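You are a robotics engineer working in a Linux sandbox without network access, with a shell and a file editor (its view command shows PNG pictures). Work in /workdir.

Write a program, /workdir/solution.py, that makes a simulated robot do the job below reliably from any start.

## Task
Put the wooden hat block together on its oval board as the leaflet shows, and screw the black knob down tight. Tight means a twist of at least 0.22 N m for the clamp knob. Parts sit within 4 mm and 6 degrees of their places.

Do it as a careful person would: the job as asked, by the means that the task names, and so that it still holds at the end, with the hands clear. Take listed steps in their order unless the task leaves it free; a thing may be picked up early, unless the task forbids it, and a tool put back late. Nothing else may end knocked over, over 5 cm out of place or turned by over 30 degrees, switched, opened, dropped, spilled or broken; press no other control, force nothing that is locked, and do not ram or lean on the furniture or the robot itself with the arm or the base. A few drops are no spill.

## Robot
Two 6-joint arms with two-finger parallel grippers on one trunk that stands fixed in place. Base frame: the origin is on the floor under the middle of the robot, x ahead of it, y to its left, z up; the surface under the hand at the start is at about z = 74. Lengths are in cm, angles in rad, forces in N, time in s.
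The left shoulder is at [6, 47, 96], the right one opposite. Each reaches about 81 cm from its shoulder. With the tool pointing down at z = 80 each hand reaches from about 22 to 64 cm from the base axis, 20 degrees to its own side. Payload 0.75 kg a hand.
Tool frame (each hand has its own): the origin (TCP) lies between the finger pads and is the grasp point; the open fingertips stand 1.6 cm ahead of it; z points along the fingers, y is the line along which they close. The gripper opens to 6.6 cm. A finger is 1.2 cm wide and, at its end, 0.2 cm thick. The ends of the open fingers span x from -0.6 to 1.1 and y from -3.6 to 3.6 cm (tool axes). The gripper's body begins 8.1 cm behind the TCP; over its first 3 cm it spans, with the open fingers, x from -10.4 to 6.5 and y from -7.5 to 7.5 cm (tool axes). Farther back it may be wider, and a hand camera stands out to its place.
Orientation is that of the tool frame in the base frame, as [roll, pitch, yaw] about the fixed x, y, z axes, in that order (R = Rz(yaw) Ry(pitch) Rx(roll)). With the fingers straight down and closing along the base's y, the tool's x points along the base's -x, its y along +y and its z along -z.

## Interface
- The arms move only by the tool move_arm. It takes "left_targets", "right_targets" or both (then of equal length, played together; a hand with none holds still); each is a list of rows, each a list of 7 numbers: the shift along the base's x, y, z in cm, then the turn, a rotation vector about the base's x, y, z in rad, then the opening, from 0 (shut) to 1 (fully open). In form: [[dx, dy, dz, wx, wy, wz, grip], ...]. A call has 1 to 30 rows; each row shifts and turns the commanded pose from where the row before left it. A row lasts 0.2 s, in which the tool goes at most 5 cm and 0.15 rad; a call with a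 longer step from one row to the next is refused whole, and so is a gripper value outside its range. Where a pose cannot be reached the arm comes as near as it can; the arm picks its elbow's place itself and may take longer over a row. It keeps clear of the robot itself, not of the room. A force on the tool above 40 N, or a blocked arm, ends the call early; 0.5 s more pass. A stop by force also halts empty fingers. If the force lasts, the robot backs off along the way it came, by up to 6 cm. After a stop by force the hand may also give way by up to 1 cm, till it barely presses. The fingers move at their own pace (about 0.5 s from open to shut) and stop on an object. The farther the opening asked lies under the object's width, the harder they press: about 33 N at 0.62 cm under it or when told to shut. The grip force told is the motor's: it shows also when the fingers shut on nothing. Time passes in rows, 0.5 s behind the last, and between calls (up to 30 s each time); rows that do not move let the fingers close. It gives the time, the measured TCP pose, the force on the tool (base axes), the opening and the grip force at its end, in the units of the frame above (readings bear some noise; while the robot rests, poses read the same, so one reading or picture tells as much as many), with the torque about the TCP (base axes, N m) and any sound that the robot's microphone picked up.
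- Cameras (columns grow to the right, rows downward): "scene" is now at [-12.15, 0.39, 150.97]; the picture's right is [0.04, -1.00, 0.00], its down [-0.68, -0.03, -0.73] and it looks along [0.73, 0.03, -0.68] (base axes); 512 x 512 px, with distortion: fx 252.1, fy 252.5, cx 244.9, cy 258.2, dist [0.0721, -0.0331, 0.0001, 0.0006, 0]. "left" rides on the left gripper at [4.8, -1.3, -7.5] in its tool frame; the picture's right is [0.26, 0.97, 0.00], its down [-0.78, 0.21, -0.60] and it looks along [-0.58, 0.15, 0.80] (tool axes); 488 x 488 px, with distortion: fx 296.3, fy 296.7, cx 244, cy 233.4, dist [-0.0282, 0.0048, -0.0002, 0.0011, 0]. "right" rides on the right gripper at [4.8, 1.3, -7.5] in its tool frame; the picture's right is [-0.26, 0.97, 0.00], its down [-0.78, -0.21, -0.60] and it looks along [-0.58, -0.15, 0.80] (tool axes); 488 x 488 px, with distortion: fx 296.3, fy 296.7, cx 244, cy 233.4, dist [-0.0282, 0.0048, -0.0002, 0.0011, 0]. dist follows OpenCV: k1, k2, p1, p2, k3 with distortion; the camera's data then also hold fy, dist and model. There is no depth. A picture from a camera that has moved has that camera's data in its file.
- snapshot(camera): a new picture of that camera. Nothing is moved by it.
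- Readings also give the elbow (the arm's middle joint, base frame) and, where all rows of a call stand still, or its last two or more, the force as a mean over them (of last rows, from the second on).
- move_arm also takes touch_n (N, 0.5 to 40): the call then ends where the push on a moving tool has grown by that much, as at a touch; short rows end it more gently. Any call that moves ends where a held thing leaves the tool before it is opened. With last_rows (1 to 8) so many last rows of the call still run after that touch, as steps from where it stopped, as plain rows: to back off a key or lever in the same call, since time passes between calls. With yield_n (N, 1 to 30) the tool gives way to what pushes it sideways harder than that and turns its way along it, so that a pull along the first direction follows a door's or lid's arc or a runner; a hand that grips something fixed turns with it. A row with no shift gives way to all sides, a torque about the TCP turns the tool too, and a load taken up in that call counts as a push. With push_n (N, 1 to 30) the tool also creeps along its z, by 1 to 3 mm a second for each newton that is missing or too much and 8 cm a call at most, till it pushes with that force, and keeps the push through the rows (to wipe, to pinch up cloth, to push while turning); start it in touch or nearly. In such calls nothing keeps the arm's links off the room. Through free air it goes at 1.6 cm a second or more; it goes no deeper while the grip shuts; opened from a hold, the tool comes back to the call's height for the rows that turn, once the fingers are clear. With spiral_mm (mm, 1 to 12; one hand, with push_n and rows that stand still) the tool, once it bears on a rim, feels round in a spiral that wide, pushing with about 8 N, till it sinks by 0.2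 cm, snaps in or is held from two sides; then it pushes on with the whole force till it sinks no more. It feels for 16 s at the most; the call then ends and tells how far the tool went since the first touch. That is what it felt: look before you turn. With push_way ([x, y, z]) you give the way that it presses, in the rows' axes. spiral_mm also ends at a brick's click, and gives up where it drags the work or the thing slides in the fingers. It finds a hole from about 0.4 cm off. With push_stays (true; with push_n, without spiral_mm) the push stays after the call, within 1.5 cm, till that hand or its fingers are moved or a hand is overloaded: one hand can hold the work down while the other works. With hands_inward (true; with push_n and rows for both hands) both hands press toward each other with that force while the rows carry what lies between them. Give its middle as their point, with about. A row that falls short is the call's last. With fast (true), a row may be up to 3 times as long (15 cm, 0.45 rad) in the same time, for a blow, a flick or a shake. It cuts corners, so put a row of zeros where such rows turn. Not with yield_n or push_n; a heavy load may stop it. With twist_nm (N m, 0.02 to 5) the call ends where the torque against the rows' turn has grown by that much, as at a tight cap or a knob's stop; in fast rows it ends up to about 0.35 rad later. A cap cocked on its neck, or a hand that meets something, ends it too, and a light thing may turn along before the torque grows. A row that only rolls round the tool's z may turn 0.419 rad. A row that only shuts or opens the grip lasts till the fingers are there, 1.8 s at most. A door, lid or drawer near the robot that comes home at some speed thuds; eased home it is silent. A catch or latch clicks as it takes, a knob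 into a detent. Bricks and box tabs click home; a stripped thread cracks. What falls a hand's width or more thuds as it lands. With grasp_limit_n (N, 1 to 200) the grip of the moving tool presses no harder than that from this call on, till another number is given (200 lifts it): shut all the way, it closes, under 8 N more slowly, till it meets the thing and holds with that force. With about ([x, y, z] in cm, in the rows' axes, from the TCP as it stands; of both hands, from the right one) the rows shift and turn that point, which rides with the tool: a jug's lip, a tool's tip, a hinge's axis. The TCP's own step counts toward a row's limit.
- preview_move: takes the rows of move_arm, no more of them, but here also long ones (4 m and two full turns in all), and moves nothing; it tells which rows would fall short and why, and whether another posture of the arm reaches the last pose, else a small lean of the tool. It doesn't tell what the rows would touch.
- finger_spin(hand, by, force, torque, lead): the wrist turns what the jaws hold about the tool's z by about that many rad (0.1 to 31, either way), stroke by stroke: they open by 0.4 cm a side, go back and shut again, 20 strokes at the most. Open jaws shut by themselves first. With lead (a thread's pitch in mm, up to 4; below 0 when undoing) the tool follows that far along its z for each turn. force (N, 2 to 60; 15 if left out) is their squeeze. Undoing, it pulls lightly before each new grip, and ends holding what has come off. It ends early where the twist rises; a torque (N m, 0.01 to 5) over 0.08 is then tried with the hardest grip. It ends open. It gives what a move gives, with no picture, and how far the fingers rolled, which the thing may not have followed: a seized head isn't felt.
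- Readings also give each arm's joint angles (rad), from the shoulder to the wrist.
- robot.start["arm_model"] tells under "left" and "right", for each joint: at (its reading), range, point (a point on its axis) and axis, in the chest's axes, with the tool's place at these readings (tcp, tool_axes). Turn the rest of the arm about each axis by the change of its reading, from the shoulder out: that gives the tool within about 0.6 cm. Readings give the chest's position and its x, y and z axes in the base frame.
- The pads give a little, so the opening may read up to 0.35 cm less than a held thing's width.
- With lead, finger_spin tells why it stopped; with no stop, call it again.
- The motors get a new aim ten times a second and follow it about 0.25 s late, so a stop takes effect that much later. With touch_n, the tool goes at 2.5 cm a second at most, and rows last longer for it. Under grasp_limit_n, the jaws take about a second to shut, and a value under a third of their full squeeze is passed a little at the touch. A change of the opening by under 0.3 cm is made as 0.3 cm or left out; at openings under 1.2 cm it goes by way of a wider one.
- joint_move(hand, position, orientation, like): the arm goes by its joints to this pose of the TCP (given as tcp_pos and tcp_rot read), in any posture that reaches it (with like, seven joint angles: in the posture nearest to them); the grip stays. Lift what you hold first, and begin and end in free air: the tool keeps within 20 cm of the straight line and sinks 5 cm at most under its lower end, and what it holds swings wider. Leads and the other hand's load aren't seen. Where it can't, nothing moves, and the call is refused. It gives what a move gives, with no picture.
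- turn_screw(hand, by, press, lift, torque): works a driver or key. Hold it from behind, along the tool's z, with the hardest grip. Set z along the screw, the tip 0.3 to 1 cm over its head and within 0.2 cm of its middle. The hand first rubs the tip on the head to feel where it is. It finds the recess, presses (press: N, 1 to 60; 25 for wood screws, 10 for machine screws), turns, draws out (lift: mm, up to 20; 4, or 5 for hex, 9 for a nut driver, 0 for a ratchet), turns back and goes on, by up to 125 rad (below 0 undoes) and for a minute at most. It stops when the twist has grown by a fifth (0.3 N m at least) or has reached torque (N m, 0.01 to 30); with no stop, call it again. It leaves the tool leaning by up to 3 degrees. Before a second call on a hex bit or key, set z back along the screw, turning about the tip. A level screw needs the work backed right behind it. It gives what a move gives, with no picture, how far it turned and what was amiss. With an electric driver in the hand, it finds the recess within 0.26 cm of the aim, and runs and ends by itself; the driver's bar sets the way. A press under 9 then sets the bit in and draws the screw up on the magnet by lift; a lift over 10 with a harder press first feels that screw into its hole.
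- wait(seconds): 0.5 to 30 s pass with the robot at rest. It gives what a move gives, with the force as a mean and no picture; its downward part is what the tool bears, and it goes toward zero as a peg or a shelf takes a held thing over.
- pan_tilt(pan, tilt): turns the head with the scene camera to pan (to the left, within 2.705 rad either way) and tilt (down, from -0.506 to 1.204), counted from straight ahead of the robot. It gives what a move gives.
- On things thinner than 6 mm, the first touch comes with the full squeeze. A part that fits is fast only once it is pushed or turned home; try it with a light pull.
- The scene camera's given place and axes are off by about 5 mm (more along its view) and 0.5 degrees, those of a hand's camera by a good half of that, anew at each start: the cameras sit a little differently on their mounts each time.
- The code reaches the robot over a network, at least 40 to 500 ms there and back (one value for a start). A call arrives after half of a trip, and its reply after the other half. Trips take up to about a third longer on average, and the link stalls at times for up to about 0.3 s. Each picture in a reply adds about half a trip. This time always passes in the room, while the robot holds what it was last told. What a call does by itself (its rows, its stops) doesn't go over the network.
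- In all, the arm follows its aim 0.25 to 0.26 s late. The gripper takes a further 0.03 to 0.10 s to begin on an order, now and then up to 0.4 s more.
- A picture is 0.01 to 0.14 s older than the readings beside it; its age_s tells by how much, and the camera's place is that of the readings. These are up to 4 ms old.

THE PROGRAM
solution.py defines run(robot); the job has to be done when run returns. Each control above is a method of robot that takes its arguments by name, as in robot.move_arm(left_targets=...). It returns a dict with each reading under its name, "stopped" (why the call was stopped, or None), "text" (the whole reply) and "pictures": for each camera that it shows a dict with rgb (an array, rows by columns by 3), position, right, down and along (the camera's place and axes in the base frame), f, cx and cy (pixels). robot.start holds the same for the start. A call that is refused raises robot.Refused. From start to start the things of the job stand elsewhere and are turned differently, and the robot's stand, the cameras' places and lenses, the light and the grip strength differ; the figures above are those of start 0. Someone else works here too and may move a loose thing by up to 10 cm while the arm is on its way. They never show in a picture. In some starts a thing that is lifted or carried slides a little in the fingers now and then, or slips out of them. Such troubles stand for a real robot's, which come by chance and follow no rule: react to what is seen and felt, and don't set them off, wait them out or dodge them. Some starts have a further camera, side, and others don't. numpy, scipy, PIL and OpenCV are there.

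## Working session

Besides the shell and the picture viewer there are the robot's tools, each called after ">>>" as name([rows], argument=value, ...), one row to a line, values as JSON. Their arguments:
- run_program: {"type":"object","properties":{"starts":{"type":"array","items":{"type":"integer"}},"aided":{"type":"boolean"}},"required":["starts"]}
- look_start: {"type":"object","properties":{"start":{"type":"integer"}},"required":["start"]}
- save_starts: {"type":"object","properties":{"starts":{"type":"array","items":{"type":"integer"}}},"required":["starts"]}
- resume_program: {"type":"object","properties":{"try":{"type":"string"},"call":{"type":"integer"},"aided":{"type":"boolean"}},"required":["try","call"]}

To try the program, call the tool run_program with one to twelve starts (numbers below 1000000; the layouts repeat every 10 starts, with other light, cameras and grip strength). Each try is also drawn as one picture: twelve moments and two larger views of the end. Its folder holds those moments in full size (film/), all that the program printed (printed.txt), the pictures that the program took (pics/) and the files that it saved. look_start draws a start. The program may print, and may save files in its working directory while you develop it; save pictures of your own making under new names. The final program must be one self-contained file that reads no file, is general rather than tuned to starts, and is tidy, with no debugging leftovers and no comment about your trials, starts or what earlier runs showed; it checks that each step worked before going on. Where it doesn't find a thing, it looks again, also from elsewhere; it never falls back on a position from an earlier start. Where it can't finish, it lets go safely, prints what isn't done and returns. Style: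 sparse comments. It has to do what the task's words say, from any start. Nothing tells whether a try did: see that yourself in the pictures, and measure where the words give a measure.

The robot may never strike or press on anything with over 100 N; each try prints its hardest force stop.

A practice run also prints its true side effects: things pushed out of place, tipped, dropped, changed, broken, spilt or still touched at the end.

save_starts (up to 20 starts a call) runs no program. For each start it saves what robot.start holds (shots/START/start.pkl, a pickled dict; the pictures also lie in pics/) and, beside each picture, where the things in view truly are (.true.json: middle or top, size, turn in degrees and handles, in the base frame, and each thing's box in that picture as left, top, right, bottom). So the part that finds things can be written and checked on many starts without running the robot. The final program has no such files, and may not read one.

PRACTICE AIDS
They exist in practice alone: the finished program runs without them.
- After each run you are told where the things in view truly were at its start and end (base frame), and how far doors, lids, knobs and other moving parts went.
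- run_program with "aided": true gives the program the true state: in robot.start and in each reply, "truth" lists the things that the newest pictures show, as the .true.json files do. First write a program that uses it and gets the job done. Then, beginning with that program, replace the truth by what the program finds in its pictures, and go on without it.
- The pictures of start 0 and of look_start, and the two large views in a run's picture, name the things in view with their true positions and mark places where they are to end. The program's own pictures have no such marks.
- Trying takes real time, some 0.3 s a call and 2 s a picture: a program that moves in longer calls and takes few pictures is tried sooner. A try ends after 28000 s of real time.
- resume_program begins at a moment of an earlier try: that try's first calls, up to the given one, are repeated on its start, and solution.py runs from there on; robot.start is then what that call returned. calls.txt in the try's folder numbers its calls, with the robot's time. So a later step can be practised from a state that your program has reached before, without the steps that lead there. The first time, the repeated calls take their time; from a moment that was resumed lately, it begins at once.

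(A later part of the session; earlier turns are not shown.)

```bash
cd /workdir; cat dev/src/3_motion.py
```

```text
# ---------------------------------------------------------------- room to move

class Terrain:
    """Height map of what stands on the table, grown sideways by every margin up to 7 cm."""

    CELL, CORNER, SIZE = 0.25, np.array([-5.0, -100.0]), np.array([460, 800])

    def __init__(self, things):
        top = np.full(self.SIZE, TABLE, np.float32)
        for shape, T in things:
            for planes, V, _, _ in shape.solids:
                cells = self.cells(apply(T, V))
                (i0, j0), (i1, j1) = cells.min(0), cells.max(0) + 1
                xy = np.stack(np.mgrid[i0:i1, j0:j1], -1) * self.CELL + self.CORNER
                n = planes[:, :3] @ T[:3, :3].T
                room = n @ T[:3, 3] - planes[:, 3] - xy @ n[:, :2].T
                z = (room[..., n[:, 2] > 0.2] / n[n[:, 2] > 0.2, 2]).min(-1)
                steep = (n[:, 2] > 1e-3) & (n[:, 2] <= 0.2)
                z = np.minimum(z, ((room[..., steep] + 0.05) / n[steep, 2]).min(-1, initial=np.inf))
                within = np.all(room - z[..., None] * n[:, 2] > -0.08, -1)
                top[i0:i1, j0:j1] = np.maximum(top[i0:i1, j0:j1], np.where(within, z, TABLE))
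        top[:self.cells(DECK)[0]] = DECK[2]
        for shoulder in SHOULDERS.values():
            cv2.circle(top, tuple(map(int, self.cells(shoulder)[::-1])), int(8 / self.CELL), 98.0, -1)
        grown = [top]
        for k in range(28):
            grown.append(cv2.dilate(grown[-1], cv2.getStructuringElement((cv2.MORPH_RECT, cv2.MORPH_CROSS)[k % 2], (3, 3))))
        self.grown = np.array(grown)

    def cells(self, P):
        return np.clip(np.round((P[..., :2] - self.CORNER) / self.CELL).astype(int), 0, self.SIZE - 1)

    def sunk(self, P):
        """The share of a thing's lower points that lie within something else."""
        P = P[P[:, 2] < P[:, 2].min() + 1]
        return np.mean(self.grown[0][tuple(self.cells(P).T)] > P[:, 2] + 0.6)

    def shortfall(self, P, margins, wider=0.0):
        """By how much each set of points has to rise to keep its margins."""
        cells = self.cells(P)
        k = np.minimum(np.round((margins + wider) / self.CELL).astype(int), len(self.grown) - 1)
        return (self.grown[k, cells[..., 0], cells[..., 1]] + margins - P[..., 2]).max(-1)


def hand_points(opening):
    """Points of the fingers and the hand in the tool frame, each with the margin that it has to keep."""
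    rings, points = np.array(FINGER)[::-1], []
    for z in np.r_[1.6:-4:-0.7, -4.6:-8.2:-1.1]:
        x0, x1, thickness = (np.interp(z, rings[:, 0], rings[:, k]) for k in (1, 2, 3))
        inner = (1.6 - z) * 0.097
        xy = grid((x0, inner), (x1, thickness), 0.9)
        xy = xy[np.isin(xy[:, 0], (x0, x1)) | np.isin(xy[:, 1], (inner, thickness))] + (0, opening / 2)
        points += [level(level(xy * (1, s), z), 0.15 + 0.06 * (1.6 - z)) for s in (1, -1)]
    for lo, hi in (((-2.7, -7.5, -11), (3.2, 7.5, -8.1)), ((-10.4, -2.5, -14), (-4, 2.5, -8.1)),
                   ((3.5, -3, -11), (6.5, 3, -7.2))):
        points.append(level(grid(lo, hi, 2.2), 1.25))
    points.append(level([(0, 0, -14), (0, 0, -17), (0, 0, -20), (0, 0, -22)], 4.5))
    points = np.vstack(points)
    return points[:, :3], points[:, 3]


def headroom(terrain, hand, T, opening, wider=0.0):
    """By how much the hand and forearm at these poses have to rise to be clear."""
    points, margins = hand_points(opening)
    pan, pitch, elbow = backward(hand, T)[:, :3].T
    forearm = (about(2, pan) @ about(1, pitch + elbow))[:, None, :, 2]
    wrist = apply(T, -UP[None] * WRIST)
    P = np.concatenate([apply(T, points), wrist - forearm * np.array([5, 10, 15, 20])[:, None]], 1)
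    return terrain.shortfall(P, np.r_[margins, [4.0] * 4], wider)


def sweeps(start, goal):
    """Ways from one tool pose to another that keep a load level: either way round, straight or bowed."""
    change, line = goal[:3, :3] @ start[:3, :3].T, goal[:3, 3] - start[:3, 3]
    yaw = np.arctan2(change[1, 0] - change[0, 1], change[0, 0] + change[1, 1])
    tilt = Rotation.from_matrix(about(2, -yaw) @ change).as_rotvec()
    for turn in (yaw, yaw - np.copysign(2 * np.pi, yaw)):
        for bow in (0, 7, -7, 14, -14, 24, -24):
            t = np.linspace(0, 1, int(max(norm(line) + 2 * abs(bow), 15 * (abs(turn) + norm(tilt))) / 1.5) + 3)[:, None]
            R = about(2, turn * t[:, 0]) @ Rotation.from_rotvec(t * tilt).as_matrix() @ start[:3, :3]
            yield frame(R, start[:3, 3] + t * line + bow * np.sin(np.pi * t) * unit(np.cross(line, UP)))


def strides(T):
    """The length of each step along poses, with turns counted at 22 cm a rad."""
    turn = Rotation.from_matrix(T[1:, :3, :3] @ T[:-1, :3, :3].swapaxes(1, 2)).magnitude()
    return np.maximum(norm(np.diff(T[:, :3, 3], axis=0)), 22 * turn) + 1e-6


class Arm:
    """Drives one arm. Its aim is in joint readings; the command leads the aim by friction and a learnt lag."""

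    FRICTION = np.array([0.003, 0.013, 0.004, 0.003, 0.004, 0.003])
    SAG = np.array([0, -0.015, -0.012, 0, 0.004, 0])
    BACK_OFF = np.array([0.022, 0.07, 0.042, 0.04, 0.049, 0.042])
    APPROACH = np.array([0.5, 1, 1, 0.78, 0.58, 0.42, 0.3, 0.21, 0.14, 0.08, 0.035, 0, 0])[:, None]

    def __init__(self, job, hand):
        self.job, self.hand, self.load, self.span, self.in_step = job, hand, None, 0, False
        self.opening, self.lag, self.sense = OPEN, self.SAG, np.zeros(6)
        self.command = frame(DOWN, np.add(job.robot.start[hand + "_tcp_pos"], 0.3 * UP))
        self.aim = backward(hand, self.command)

    @property
    def q(self):
        return self.job.belief.joints[self.hand]

    @property
    def width(self):
        return self.job.reply[self.hand + "_grip_width"]

    @property
    def holds(self):
        return self.width > self.span - 1.0

    def pose(self, q=None):
        return self.job.belief.posed(self.hand, self.q if q is None else q).pose(self.hand)

    def solve(self, T):
        return self.job.belief.solve(self.hand, T)

    def learn(self, share):
        self.lag = np.clip(self.lag + share * (self.aim - self.q), -0.06, 0.06)

    def play(self, path, halting=False, **options):
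        """Runs through joint readings, a row each. Gives the reason if the robot stopped early."""
        calls, effort = [[]], 0
        for q in path:
            # Hoisting a load far out reads as a large force, unless it is done in short calls.
            hoisting = self.load and q[1] > 0.7 and q[1] - self.aim[1] < -0.004 and kind_of(self.load) in HEAVY
            self.sense = np.clip(self.sense + (q - self.aim) / 0.003, -1, 1)
            goal = forward(self.hand, q + self.lag + self.FRICTION * self.sense)[0]
            step = gap(goal, self.command)
            n = int(np.ceil(max(norm(step[:3]) / 4.8, norm(step[3:]) / 0.145, 1)))
            for _ in range(n):
                effort += 1 if halting or hoisting else 0
                if len(calls[-1]) == 30 or effort > 2:
                    calls, effort = calls + [[]], min(effort, 1)
                calls[-1].append([*map(float, step / n), float(np.clip(self.opening / OPEN, 0, 1))])
            self.command, self.aim = goal, q
        for rows in calls:
            reply = self.job.call("move_arm", **{self.hand + "_targets": rows}, **options)
            stop = reply["stopped"] or ("a row fell short" if "short by" in reply["text"] else None)
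            if stop:
                self.resync()
            if self.load and not self.holds:
                raise Trouble(f"the {title(self.load)} left the fingers")
            if stop:
                return stop

    def resync(self):
        """After a stop the robot's command is its measured pose."""
        self.aim, self.sense, self.command, self.in_step = self.q, np.zeros(6), forward(self.hand, self.q)[0], False

    def restate(self):
        """Sets the robot's command exactly to the one reckoned here."""
        with contextlib.suppress(self.job.robot.Refused):
            self.job.call("joint_move", hand=self.hand, position=self.command[:3, 3].tolist(),
                          orientation=Rotation.from_matrix(self.command[:3, :3]).as_euler("xyz").tolist(),
                          like=self.job.reply[self.hand + "_joint angles"])
        self.in_step = True

    def paced(self, T, speed):
        """Joint readings along poses at so many cm a row, easing in and out, and slower at full stretch."""
        q = self.solve(T)
        along = np.r_[0, np.cumsum(strides(T) * (1 + speed * ramp(q[1:, 2] - CRANK, 0.6, 0.4)))]
        rows = int(np.ceil(along[-1] / speed)) + 1
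        weights = np.minimum(np.minimum(np.arange(rows) + 1, rows - np.arange(rows)), 2)
        at = np.cumsum(weights) / weights.sum() * along[-1]
        return list(np.stack([np.interp(at, along, joint) for joint in q.T], 1))

    def line(self, start, goal):
        step = gap(goal, start)
        return np.array([nudge(start, step * t) for t in np.linspace(0, 1, 12)])

    def glide(self, goals, speed=1.0, **options):
        """Goes straight to a pose, or through several."""
        poses, path = [self.pose(self.aim), *np.reshape(goals, (-1, 4, 4))], []
        if not np.isfinite(strain(self.solve(np.array(poses[1:])), 0)).all():
            raise Trouble(f"the {self.hand} arm does not reach")
        for start, goal in zip(poses, poses[1:]):
            path += self.paced(self.line(start, goal), speed) + [self.solve(goal)]
        return self.play(path, **options)

    def wrist(self, T):
        return T[..., :3, 3] - T[..., :3, 2] * WRIST - SHOULDERS[self.hand] - self.job.belief.offsets[self.hand][6:9]

    def drawn_in(self, T, reach=57.8):
        """Poses shifted toward the shoulder till the wrist is within this reach."""
        wrist = self.wrist(T)
        excess = (norm(wrist[..., :2]) - np.sqrt(np.maximum(reach ** 2 - wrist[..., 2] ** 2, 1))).clip(0)
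        return shifted(T, -unit(wrist * (1, 1, 0)) * excess[..., None])

    def rise(self, height, speed=1.5):
        """Goes up by this much, and makes up for the weight of a load."""
        self.aim = self.q
        goal = self.drawn_in(shifted(self.pose(), height * UP), max(59.3, norm(self.wrist(self.pose()))))
        for _ in range(4):
            if not self.glide(goal, speed):
                if goal[2, 3] - self.pose()[2, 3] < 0.7:
                    break
                self.learn(0.8)

    def need(self, terrain, poses):
        """By how much each pose on a way has to rise for the hand and its load to pass."""
        need = headroom(terrain, self.hand, poses, max(self.width, self.opening), 1.25) + 1.3
        if self.load:
            skin = apply(poses @ self.job.belief.local[self.load], SHAPES[kind_of(self.load)].skin)
            need = np.maximum(need, terrain.shortfall(skin, np.zeros(skin.shape[1]), 1.75) + 2.0)
        return need

    def way_to(self, goal):
        """The lowest clear way to a pose, apart from its first and last climb."""
        job, start, best = self.job, self.pose(self.aim), (np.inf, None)
        terrain = job.terrain(self.load)
        by_joints = np.array([self.pose(q) for q in np.linspace(self.aim, self.solve(goal), 40)])
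        for poses in [*sweeps(start, goal), by_joints]:
            poses = self.drawn_in(poses)
            along = np.r_[0, np.cumsum(strides(poses))]
            for _ in range(3):
                lift = (self.need(terrain, poses) - 1.2 * (np.abs(along[:, None] - along) - 2).clip(0)).max(1).clip(0)
                lifted = shifted(poses, lift[:, None] * UP)
                poses = self.drawn_in(lifted)
                if np.abs(poses - lifted).max() < 0.3:
                    break
            q = self.solve(poses)
            if np.isfinite(strain(q, 0)[1:]).all() and np.abs(np.diff(q, axis=0)).max() < 0.45:
                cost = strides(np.array([start, *poses, goal])).sum()
                if self.load:
                    carried = poses @ job.belief.local[self.load]
                    risk = (0.15 * (carried[:, 2, 3] - TABLE) + 20 * (1 - carried[:, 2, 2])
                            + 3 * ~job.on_table(carried[:, :2, 3], 3))
                    cost += risk[1:] @ strides(poses)
                if cost < best[0]:
                    best = cost, poses
        if best[1] is None:
            raise Trouble(f"the {self.hand} arm has no clear way")
        return best[1]

    def travel(self, goal):
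        for pace in (1, 0.7, 0.5, 0.4):
            start, poses, path = self.pose(self.aim), self.way_to(goal), []
            if norm(poses[0, :3, 3] - start[:3, 3]) > 0.2:
                path += self.paced(self.line(start, poses[0]), 2.0 * pace)
            path += self.paced(poses, (2.6 if self.load else 3.6) * pace)
            if norm(poses[-1, :3, 3] - goal[:3, 3]) > 0.2:
                path += [path[-1]] + self.paced(self.line(poses[-1], goal), 1.8 * pace)
            if not self.play(path + [self.solve(goal)], halting=pace < 1):
                return
        raise Trouble(f"the {self.hand} arm is held up on its way")

    def settle(self, goal, tolerance, tries=3):
        """Comes to a pose from just above, so that every joint's friction acts as in the descent to follow."""
        q = self.solve(goal)
        if not np.isfinite(strain(q, 0)):
            raise Trouble(f"the {self.hand} arm does not reach")
        way = np.where(self.solve(shifted(goal, -UP)) - q > -0.002, 1, -1)
        way[1] = 1
        for _ in range(tries):
            if self.play(q - way * self.BACK_OFF * self.APPROACH):
                continue
            miss = gap(goal, self.pose())
            if norm(miss[:2]) + 6 * abs(miss[5]) < tolerance and abs(miss[2]) < 0.3 and norm(miss[3:5]) < 0.02:
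                break
            self.learn(0.8)

    def grip(self, opening, **options):
        self.opening = opening
        self.play([self.aim] * 3, **options)


# ---------------------------------------------------------------- ways to hold the parts

def pinches(kind):
    """Where a part can be pinched: point, closing direction, width and cost, in its own frame."""
    across = (0, 1, 0)
    if kind in BRIMS:
        brim = BRIMS[kind]
        a, b = np.mean([brim["outer"], brim["inner"]], 0)
        return [((*(oval(a, b, brim["middle"] + t)[0] - brim["origin"]), 1.05),
                 unit(level(oval(b, a, brim["middle"] + t), 0)[0]), 4.7, 9 * t * t)
                for t in np.linspace(-0.5, 0.5, 11) * brim["spans"][0] / 0.88]
    if kind == "side":
        return [((x, 0.12 + 0.02 * x * x, 6.1), across, 5.15 - 0.045 * x * x, 0.3 * x * x) for x in (-2, -1, 0, 1, 2)]
    if kind == "end":
        return [((-0.3, 0, 7.3), across, 4.8, 1.0), ((-0.05, 0, 6.3), (1, 0, 0), 5.25, 0)]
    if kind == "centre":
        return [((x, 0, 7.2), across, 4.8, 0.3 * x * x) for x in (-1.5, 0, 1.5)]
    if kind == "bar":
        return [((x, 0, 1.2), across, 4.7, 0.3 * x * x) for x in (-1.5, 0, 1.5)]
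    return [((0, 0, 1.05), (np.cos(t), np.sin(t), 0), 3.6, 0) for t in np.arange(6) * np.pi / 6]


def far_pinches(kind):
    """Askew pinches near an edge, good only for fetching a part that stands at the end of the arm's reach."""
    if kind not in ("end", "centre"):
        return []
    return [(point + along * np.cross(UP, axis), about(2, skew) @ axis, width / np.cos(skew), 4 + 30 * skew ** 2)
            for point, axis, width, _ in pinches(kind) for along in (-1.2, 1.2) for skew in (-0.33, -0.17, 0, 0.17, 0.33)]


def grasps_of(kind):
    """Tool poses in a part's frame, leaning about the closing direction; widths; costs; which may seat it."""
    poses, widths, costs, square = [], [], [], []
    for n, (point, axis, width, cost) in enumerate(pinches(kind) + far_pinches(kind)):
        far = n >= len(pinches(kind))
        leans = np.radians([lean for lean in range(-65, 66, 5) if not far or abs(lean) > 30])
        for y in np.multiply.outer((1, -1), axis):
            R = np.c_[np.cross(UP, y), y, -UP] @ about(1, leans)
            unseen = np.sum((SHAPES[kind].core - point)[:2] * R[:, :2, 0], 1).clip(0)
            poses += list(frame(R, point - R @ PINCH))
            widths += [width] * len(R)
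            costs += list(cost + 0.2 * unseen)
            square += [not far] * len(R)
    return np.array(poses), np.array(widths), np.array(costs), np.array(square)


GRASPS = {kind: grasps_of(kind) for kind in SEATS}

# How far above its place a part comes free, and from how high it may be let go.
ENTRY = dict(long=1.6, short=2.2, side=2.2, end=9.2, centre=11.7, bar=3.3, knob=1.65)
LET_GO = dict(long=0, short=0, side=0, end=2.8, centre=2.8, bar=0.5, knob=0)


def rate(belief, terrain, hand, T, openings, lift, let_go=0.0):
    """The cost of each tool pose and of the way up from it; the hand may stay higher by let_go to be clear."""
    cost = np.where((T[:, 2, 2] < -0.3) & (np.abs(T[:, 2, 1]) < 0.2), strain(belief.solve(hand, T)), np.inf)
    cost = np.maximum(cost, strain(belief.solve(hand, shifted(T, lift * UP)), 0.7))
    openings, above = np.broadcast_to(np.round(np.minimum(openings, OPEN), 1), len(T)), np.zeros(len(T))
    for opening in np.unique(openings[np.isfinite(cost)]):
        k = np.isfinite(cost) & (openings == opening)
        need = np.array([headroom(terrain, hand, T[k], opening, wider) for wider in (0, 0.25, 0.75)])
        above[k] = need[0].clip(0)
        cost[k] += np.where(need[0] > let_go, np.inf, np.array([1.5, 0.7]) @ (need[1:] > above[k] + 0.1))
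    lean = np.arccos(np.clip(-T[:, 2, 2], -1, 1))
    return cost + 2 * lean ** 2 + 0.8 * (-T[:, 2, 0]).clip(0) + 0.5 * above
```

```bash
cd /workdir; sed -n 1,450p dev/src/4_job.py
```

```text
# ---------------------------------------------------------------- finding things

FIXED = [1e-3] * 3 + [1e-4] * 3
MOUNT = [0.3, 0.3, 0.4] + [0.005] * 3
FREE = np.array([0.2, 0.2, 0.2, 0.03, 0.03, 0.03])
SETTLING = np.array([0.2, 0.2, 0.15, 0.01, 0.01, 0.025])
SEATED = np.array([0.15, 0.15, 0.02, 0.001, 0.001, 0.015])
FLAT = np.array([1, 1, 0, 0, 0, 1])
KNOB = "knob 1"

# Ways to lie once fallen over: the axis of the fall and its angle in quarter turns.
FALLS = dict(side=((0, -1), (0, 1)), end=((1, -1), (1, 1), (0, 1), (0, -1)), centre=((0, 1), (1, 1)))


def rests(kind, fallen=False):
    turns = [np.eye(3)] + [about(axis, quarters * np.pi / 2) for axis, quarters in FALLS.get(kind, ()) if fallen]
    return [frame(R, UP * (TABLE + FEET * (kind == "board") - (SHAPES[kind].A @ R[2]).min())) for R in turns]


class Watcher:
    """Keeps the belief up with the readings and the pictures."""

    def __init__(self, robot):
        self.robot, self.reply = robot, robot.start
        self.belief, self.gains, self.mounts, self.edge = Belief(), {}, {}, None
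        self.seated, self.dropped, self.refuted, self.last_seen, self.checked = {}, set(), [], {}, True
        self.arms = {hand: Arm(self, hand) for hand in HANDS}
        self.lenses = {hand: Shot(robot.start["pictures"][hand], hand, self.gains) for hand in HANDS}
        for hand in HANDS:
            self.belief.add_arm(hand, backward(hand, self.reading(hand)))
            self.mounts[hand] = inv(self.reading(hand)) @ self.lenses[hand].given
            tool = self.belief.pose(hand)
            self.belief.put(hand + " camera", tool @ self.mounts[hand], MOUNT, hand)
            for finger in ("finger", "thumb"):
                self.belief.put(f"{finger} {hand}", tool, [0.005] * 3 + [3e-4] * 3, hand)
        self.belief.put("head", np.eye(4), FIXED)
        self.belief.put("scene camera", np.eye(4), [0.4, 0.4, 0.7] + [0.008] * 3, "head")
        self.take(robot.start)
        for hand in HANDS:
            self.sight_fingers(self.lenses[hand], hand)

    def reading(self, hand):
        turn = Rotation.from_euler("xyz", self.reply[hand + "_tcp_rot"])
        return frame(turn.as_matrix(), self.reply[hand + "_tcp_pos"])

    def take(self, reply):
        self.reply = reply
        for hand, arm in self.arms.items():
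            self.belief.moved(hand, backward(hand, self.reading(hand)), arm.load)
            for finger, sign in (("finger", 1), ("thumb", -1)):
                self.belief.local[f"{finger} {hand}"] = frame(p=(0, sign * arm.width / 2, 0))

    def call(self, control, **arguments):
        self.take(getattr(self.robot, control)(**arguments))
        return self.reply

    def look(self, camera):
        shot = Shot(self.robot.snapshot(camera=camera)["pictures"][camera], camera, self.gains)
        if camera in HANDS:
            self.belief.moved(camera, backward(camera, shot.given @ inv(self.mounts[camera])), self.arms[camera].load)
        else:
            self.belief.local["head"] = shot.given
        return shot

    # ------------------------------------------------------------ what is known

    def lost(self):
        return [name for name in PARTS if name not in self.belief.local]

    def loose(self):
        return [name for name in PARTS if name in self.belief.local and name not in self.seated]

    def lose(self, name):
        self.last_seen[name] = self.belief.pose(name)[:2, 3]
        self.belief.forget(name)
        self.seated.pop(name, None)

    def free_seats(self, kind):
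        taken = [k for name, k in self.seated.items() if kind_of(name) == kind]
        return [k for k in range(len(seats_of(kind))) if k not in taken]

    def seat_pose(self, kind, k):
        return self.belief.pose("board") @ seats_of(kind)[k]

    def miss(self, name, k):
        """How far a part is from a seat, in the seat's axes."""
        return gap(inv(self.seat_pose(kind_of(name), k)) @ self.belief.pose(name), np.eye(4))

    def in_place(self, name):
        miss = self.miss(name, self.seated[name])
        if name == KNOB:
            return norm(miss[:2]) < 0.4 and miss[2] < 1.1 and norm(miss[3:5]) < 0.1
        return norm(miss[:3]) < 0.35 and norm(miss[3:]) < (0.06 if kind_of(name) == "bar" else 0.085)

    def on_table(self, xy, margin):
        return np.all(xy @ self.edge[:, :2].T + self.edge[:, 2] < -margin, -1)

    def terrain(self, *without, built=False):
        """What stands in the way now, or once the brim and the crown are built."""
        things = [(SHAPES[kind_of(name)], self.belief.pose(name)) for name in bodies(self.belief)
                  if name not in without and self.belief.carrier[name] not in HANDS]
        return Terrain(things + [(SHAPES[kind], self.seat_pose(kind, k)) for kind in PAIRS for k in (0, 1) if built])

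    # ------------------------------------------------------------ within one picture

    def observe(self, shot, names, widest=10.0):
        """Updates the belief by those of the things that show where expected. Gives them, and those amiss."""
        names, amiss = [name for name in names if name in self.belief.local], set()
        while names:
            belief, shares = fit(self.belief, shot, names, widest)
            poor = [name for name, (share, count) in shares.items() if share < (0.55 if count > 25 else 0.4)]
            if not poor:
                self.belief = belief
                return {name for name, (_, count) in shares.items() if count > 15}, amiss
            worst = min(poor, key=lambda name: shares[name][0])
            names.remove(worst)
            if shares[worst][1] > 25:
                amiss.add(worst)
        return set(), amiss

    def trials(self, shot, name, poses, sigma, carrier=None):
        """Fits a thing from each of several poses. Gives (merit, belief) of those that hold, best first."""
        results = []
        for pose in poses:
            belief = copy.deepcopy(self.belief)
            belief.put(name, pose, sigma, carrier)
            belief, shares = fit(belief, shot, [name, *self.seated] if name == "board" else [name], 8)
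            count = sum(count for _, count in shares.values())
            share = sum(share * count for share, count in shares.values()) / max(count, 1)
            if share > 0.6 and count > 15:
                colour = looks_right(belief, shot, name)
                if colour > 0.45:
                    results.append((share + colour, belief))
        return sorted(results, key=lambda result: -result[0])

    def candidates(self, shot, name, count, at=None, radius=None):
        """Poses that a thing may have by its colour, anywhere on the table or near a point."""
        step = 1.5 if name in ("board", "leaflet", "hat") and at is None else 0.8
        spots = grid((15, -90), (100, 90), step) if at is None else disc(at, radius, step)
        spots = spots[self.on_table(spots, -8 if name == "hat" else 0)]
        if not len(spots):
            return []
        return [pose for _, pose in search(self.belief, shot, name, spots, rests(kind_of(name), name in self.dropped), count)]

    def find_table(self, shot):
        spots = grid((10, -100), (96, 100), 1.0)
        uv = shot.pixels(apply(inv(self.belief.pose(shot.camera)), level(spots, TABLE)))
        green = np.uint8(sample(likeness(shot.image, "table"), uv[:, None], 0).reshape(201, -1) > 0.7)
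        green = cv2.morphologyEx(green, cv2.MORPH_OPEN, np.ones((4, 4)))
        labels = (cv2.connectedComponents(cv2.dilate(green, np.ones((19, 7))))[1] * green).ravel()
        if green.sum() < 1500:
            raise Trouble("the table is not in sight")
        self.edge = ConvexHull(spots[labels == np.bincount(labels[labels > 0]).argmax()]).equations

    def find_board(self, shot):
        """Finds the board roughly; one that has been moved is taken to be turned only a little."""
        poses, known = self.candidates(shot, "board", 4), "board" in self.belief.local
        if known:
            R = self.belief.pose("board")[:3, :3]
            poses = [frame(about(2, turn) @ R, pose[:3, 3]) for pose in poses[:2] for turn in np.linspace(-0.6, 0.6, 9)]
        found = self.trials(shot, "board", poses, RESTING)
        if not found:
            raise Trouble("the board is not in sight")
        self.belief, self.checked = found[0][1], not known
        self.belief.loosen("board", RESTING * (0.3, 0.3, 0, 0, 0, 2))

    def sight_board(self, shot, doubt):
        """Finds the board exactly by its rim and pins, when its turn may be off by so much."""
        believed = self.belief.pose("board")
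        poses = [frame(about(2, turn) @ believed[:3, :3], pose[:3, 3])
                 for pose in self.candidates(shot, "board", 1, believed[:3, 3], 6)
                 for turn in grid([-doubt], [doubt], 0.08)[:, 0]]
        found = self.trials(shot, "board", poses, RESTING * (1, 1, 1, 1, 1, 0.3))
        if not found or found[0][0] < 1.5 - 0.02 * len(self.seated):
            return False
        self.belief.sighted("board", shot.camera, inv(found[0][1].pose(shot.camera)) @ found[0][1].pose("board"))
        return "board" in self.observe(shot, ["board", *self.seated])[0]

    def sight_fingers(self, shot, hand):
        """Finds how a hand's camera sits, from the fingers in its picture."""
        results = []
        for d in ((0, 0, 0), *np.eye(3) * 0.4, *np.eye(3) * -0.4):
            belief = copy.deepcopy(self.belief)
            belief.put(shot.camera, belief.pose(hand) @ shifted(self.mounts[hand], d), MOUNT, hand)
            belief, shares = fit(belief, shot, [f"finger {hand}", f"thumb {hand}"], 14)
            results.append((sum(share for share, _ in shares.values()), belief))
        self.belief = max(results, key=lambda result: result[0])[1]

    def gather(self, shot, names, at=None, radius=None):
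        """Finds lost parts in a picture, the surest first."""
        names, offers, terrain = list(names), [], self.terrain("leaflet", "hat")
        for kind, name in {kind_of(name): name for name in sorted(names, key=self.dropped.__contains__)}.items():
            for pose in self.candidates(shot, name, 8, at, radius):
                refuted = at is None and any(kind == other and norm(pose[:2, 3] - xy) < 3 for other, xy in self.refuted)
                if not refuted and terrain.sunk(apply(pose, SHAPES[kind].skin)) < 0.2:
                    offers += [(kind, merit - looks_right(belief, shot, name), belief.pose(name))
                               for merit, belief in self.trials(shot, name, [pose], RESTING)]
        while offers and names:
            scored = []
            for kind, share, pose in offers:
                for name in [name for name in names if kind_of(name) == kind][:1]:
                    self.belief.put(name, pose, RESTING)
                    scored.append((share * looks_right(self.belief, shot, name), name, pose))
                    self.belief.forget(name)
            score, name, pose = max(scored, key=lambda offer: offer[0], default=(0, None, None))
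            if score < 0.42:
                break
            self.belief.put(name, pose, RESTING)
            names.remove(name)

    def inspect(self, shot, name):
        """Finds a loose part exactly in a hand's picture, where it is believed or near there."""
        pose = self.belief.pose(name)
        turns = np.arange(8) * np.pi / 4 if kind_of(name) == "end" else [0]
        found = self.trials(shot, name, [frame(about(2, t) @ pose[:3, :3], pose[:3, 3]) for t in turns], RESTING * 0.6)
        if not found or found[0][0] < 1.45:
            found += self.trials(shot, name, self.candidates(shot, name, 8, pose[:3, 3], 12), RESTING * 0.6)
        merit, belief = max(found, key=lambda result: result[0], default=(0, None))
        if merit < 1.3:
            self.refuted.append((kind_of(name), pose[:2, 3]))
            self.lose(name)
            raise Trouble(f"the {title(name)} is not where it was")
        self.belief = belief

    def watch(self, arm):
        """Measures how the load sits in the fingers. Gives how many more things of the board show than are amiss."""
        name, shot = arm.load, self.look(arm.hand)
        self.belief.loosen(name, FREE * 0.5)
        self.belief.loosen("board", RESTING * 0.04)
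        for other in self.seated:
            self.belief.loosen(other, SEATED * (0.3 if kind_of(other) in HEAVY else 0.05))
        seen, amiss = self.observe(shot, [name, "board", *self.seated])
        if name not in seen:
            tool, held, pivot = arm.pose(), self.belief.local[name], frame(p=PINCH)
            poses = [tool @ pivot @ frame(about(1, pitch), (x, 0, z)) @ inv(pivot) @ held
                     for pitch in (0, -0.15, 0.15, -0.35, 0.35, -0.6, 0.6)
                     for x, z in ((0, 0), (0, 0.6), (0.7, 0), (-0.7, 0), (0, -0.6), (0, 1.2))]
            poses += [tool @ held @ frame(about(2, turn)) for turn in (-0.33, -0.17, 0.17, 0.33)]
            found = self.trials(shot, name, poses, FREE * (2, 0.5, 2, 1, 3, 1), arm.hand)
            if not found:
                raise Trouble(f"the {title(name)} sits oddly in the fingers")
            self.belief = found[0][1]
            seen, amiss = self.observe(shot, [name, "board", *self.seated])
        return len(seen - {name}) - len(amiss - {name})

    def gauge(self, shot, name, k, least=0.6):
        """Measures how a part sits at a seat, down or still hanging. Gives whether it shows there."""
        seat = self.seat_pose(kind_of(name), k)
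        aside, best = self.miss(name, k) * FLAT if name in self.belief.local else np.zeros(6), (least, None)
        for height in (0.7, 0, 1.4) if name == KNOB else (0, 0.8, 1.6, 2.4):
            belief = copy.deepcopy(self.belief)
            belief.put(name, seat @ nudge(frame(p=height * UP), aside), SETTLING, "board")
            belief, shares = fit(belief, shot, [name])
            share, count = shares.get(name, (0, 0))
            merit = share - 0.15 * (height > 0 and name != KNOB)
            if count > 20 and merit > best[0]:
                best = merit, belief
        if best[1] is None:
            return False
        self.belief = best[1]
        miss = self.miss(name, k)
        if name != KNOB and miss[2] < 0.35 and norm(miss[3:5]) < 0.05:
            self.belief.put(name, self.seat_pose(kind_of(name), k) @ nudge(np.eye(4), miss * FLAT), SEATED, "board")
            self.observe(shot, ["board", *self.seated])
        return True


# ---------------------------------------------------------------- looking round

class Scout(Watcher):
    """Moves the head and the empty hands to see things."""

    def clear_view(self):
        """Swings both hands aside at their height, and aims the head at the table."""
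        for hand, arm in self.arms.items():
            arm.rise(max(0, 104 - arm.pose()[2, 3]), 3)
            arm.glide(PARKED[hand], 3)
            arm.restate()
        self.call("pan_tilt", pan=0.0, tilt=0.9)

    def park(self, but=None):
        for hand, arm in self.arms.items():
            if hand != but and norm(gap(arm.pose(), PARKED[hand])[:3]) > 4:
                arm.opening = OPEN
                arm.travel(PARKED[hand])
                if not arm.in_step:
                    arm.restate()

    def work_with(self, hand):
        self.park(but=hand)
        return self.arms[hand]

    def survey(self):
        """Checks the whole table with the head's camera and finds what has moved."""
        self.park()
        shot = self.look("scene")
        if self.edge is None:
            self.find_table(shot)
        for name in ("leaflet", "hat"):
            if name not in self.belief.local:
                for pose in self.candidates(shot, name, 1):
                    self.belief.put(name, pose, RESTING)
        if "board" not in self.observe(shot, ["board", *self.seated])[0]:
            self.find_board(shot)
        for name in self.loose():
            if self.belief.carrier[name] is None and in_view(self.belief, shot, name) > 0.5:
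                found = self.trials(shot, name, [self.belief.pose(name)], RESTING * 0.5)
                if not found or looks_right(found[0][1], shot, name) < 0.55:
                    self.lose(name)
                else:
                    self.belief.put(name, found[0][1].pose(name), RESTING * 0.5)
        self.gather(shot, self.lost())

    def viewpoints(self, hand, target, distances):
        """Clear tool poses from which the hand's camera sees a point beyond the fingers, with their costs."""
        ways = np.meshgrid(np.arange(24) * np.pi / 12, np.arange(-0.3, 0.75, 0.15), distances)
        azimuth, lean, distance = np.reshape(ways, (3, -1))
        R, mount = about(2, azimuth) @ about(1, -lean) @ DOWN, self.mounts[hand]
        sight = unit(mount[:3, :3] @ (0, -0.25, 1))
        T = frame(R, target - (R @ sight) * distance[:, None] - R @ mount[:3, 3])
        cost = strain(self.belief.solve(hand, T)) + (lean - 0.2) ** 2 + 0.05 * np.abs(distance - distances[0])
        clear = np.isfinite(cost) & (headroom(self.terrain(), hand, T, OPEN, 3) < -3)
        return T[clear], cost[clear]

    def views(self, target, distances):
        """Pictures of a point by either hand, the nearer one first."""
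        for hand in sorted(HANDS, key=lambda hand: norm(self.arms[hand].pose()[:3, 3] - target)):
            arm, (T, cost) = self.arms[hand], self.viewpoints(hand, target, distances)
            if len(T):
                self.work_with(hand).opening = OPEN
                arm.travel(T[np.argmin(cost + 0.3 * norm(arm.solve(T) - arm.aim))])
                yield self.look(hand)

    def overviews(self):
        """Pictures in which the board has been found."""
        for shot in self.views(self.belief.pose("board")[:3, 3] + 5 * UP, [27, 22, 32]):
            self.belief.loosen("board", RESTING * 0.1)
            if "board" in self.observe(shot, ["board", *self.seated])[0] or self.sight_board(shot, 0.4):
                yield shot

    def calibrate(self, hand):
        """Learns the arm's offsets from pictures of the board in unlike postures."""
        arm, used, good = self.work_with(hand), [], 0
        for _ in range(7):
            T, cost = self.viewpoints(hand, self.belief.pose("board")[:3, 3], [30, 25, 36])
            if good == 4 or not len(T):
                break
            q = arm.solve(T)
            novelty = np.min([norm((q - old) * (1, 1, 1, 2, 1.5, 0.6)) for old in used], 0) if used else 0
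            used.append(q[np.argmin(cost - 1.5 * novelty)])
            arm.travel(arm.pose(used[-1]))
            shot = self.look(hand)
            if good == 0:
                self.sight_fingers(shot, hand)
            good += self.sight_board(shot, 1.5 if self.belief.spread("board")[5] > 0.2 else 0.24)
        if good < 2:
            raise Trouble(f"the {hand} hand's camera does not see the board")

    def hunt(self, name):
        """Looks for a lost part with the hands' cameras, from where it was last seen outward, then in its seats."""
        spots = grid((33, -60), (69, 60), 20)
        spots = spots[self.on_table(spots, 0)]
        if name in self.last_seen:
            spots = np.r_[[self.last_seen[name]], spots[np.argsort(norm(spots - self.last_seen[name]))]]
        for spot in spots:
            for shot in itertools.islice(self.views(np.r_[spot, TABLE + 2], [30, 25, 36]), 1):
                self.gather(shot, self.lost(), spot, 18)
                if name in self.belief.local:
                    return
        for shot in self.overviews():
            for k in self.free_seats(kind_of(name))[:2]:
                if self.gauge(shot, name, k, 0.75):
                    self.seated[name], self.checked = k, False
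                    return
        raise Trouble(f"a {title(name)} is nowhere to be seen")


# ---------------------------------------------------------------- planning

Plan = collections.namedtuple("Plan", "cost hand grasp stop", defaults=(np.inf, None, None, None))


def shortlist(costs):
    """A few of each hand's cheapest grasps."""
    return [Plan(cost[i], hand, i) for hand, cost in zip(HANDS, costs)
            for i in np.argsort(cost)[:12:2] if np.isfinite(cost[i])]


class Planner(Scout):
    """Chooses parts, hands, grasps and stops on the way."""

    def takes(self, name, terrain):
        """The cost, for either hand, of each grasp of a part where it stands."""
        G, widths, own, _ = GRASPS[kind_of(name)]
        poses = self.belief.pose(name) @ G
        return np.array([own + rate(self.belief, terrain, hand, poses, widths + 1.6, 2.5) for hand in HANDS])

    def gives(self, kind, k, terrain):
        """The cost, for either hand, of each grasp of a part at its seat."""
        G, widths, own, square = GRASPS[kind]
        costs = np.full((2, len(G)), np.inf)
        for cost, hand in zip(costs, HANDS):
            cost[square] = own[square] + rate(self.belief, terrain, hand, self.seat_pose(kind, k) @ G[square],
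                                              widths[square] + 0.7, ENTRY[kind] + 3, LET_GO[kind])
        return costs

    def by_stop(self, name, k, takes, gives, terrain, margin=2.5, held=None):
        """The best plan that stands a part on the table in one grasp, to go on to its seat in another."""
        kind, here = kind_of(name), self.belief.pose(name)[:3, 3]
        G, spots = GRASPS[kind][0], grid((26, -70), (70, 70), 3.0)
        stops = frame(about(2, np.arange(12) * np.pi / 6)[:, None], level(spots, TABLE)).reshape(-1, 4, 4)
        skin = apply(stops, SHAPES[kind].skin[::3]) * (1, 1, 0) + TABLE * UP
        clear = terrain.shortfall(skin, np.zeros(skin.shape[1]), margin) < 0.1
        stops = stops[self.on_table(skin[..., :2], 3).all(1) & clear]
        if not (takes and gives and len(stops)):
            return Plan()
        down = np.array([way.cost + rate(self.belief, terrain, way.hand, stops @ (G[way.grasp] if held is None else held),
                                         OPEN if held is None else 0, 6, 0 if held is None else 1) for way in takes])
        up = np.array([way.cost + rate(self.belief, terrain, way.hand, stops @ G[way.grasp], OPEN, 6) for way in gives])
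        detour = norm(stops[:, :3, 3] - here) + norm(stops[:, :3, 3] - self.seat_pose(kind, k)[:3, 3])
        total = down.min(0) + up.min(0).clip(max=np.inf if held is None else 20) + 0.02 * detour + 3
        j = total.argmin()
        return takes[down[:, j].argmin()]._replace(cost=total[j], stop=stops[j])

    def plan(self, name, k, aside=False):
        """The cheapest way to bring a part to a seat, or only aside to a roomy place."""
        terrain = self.terrain(name)
        takes, gives = self.takes(name, terrain), self.gives(kind_of(name), k, terrain)
        if aside:
            return self.by_stop(name, k, shortlist(takes), shortlist(gives), self.terrain(built=True), 4)
        side, i = np.unravel_index(np.argmin(takes + gives), takes.shape)
        plans = [Plan((takes + gives)[side, i], HANDS[side], i)]
        if plans[0].cost > takes.min() + gives.min() + 5:
            plans.append(self.by_stop(name, k, shortlist(takes), shortlist(gives), terrain))
        return min(plans, key=lambda plan: plan.cost)

    def can_move(self, name):
        return np.isfinite(self.plan(name, self.free_seats(kind_of(name))[0], aside=True).cost)

    def choose(self, kind):
        """The part to go on with, its seat, and whether it only has to go aside for now."""
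        loose = self.loose()
        if kind in ("side", "end"):
            later = self.terrain(*loose, built=True)
            for name in loose:
                hemmed = list(SEATS).index(kind_of(name)) > list(SEATS).index(kind) and np.isinf(self.takes(name, later)).all()
                if hemmed and self.can_move(name):
                    return name, 0, True
```

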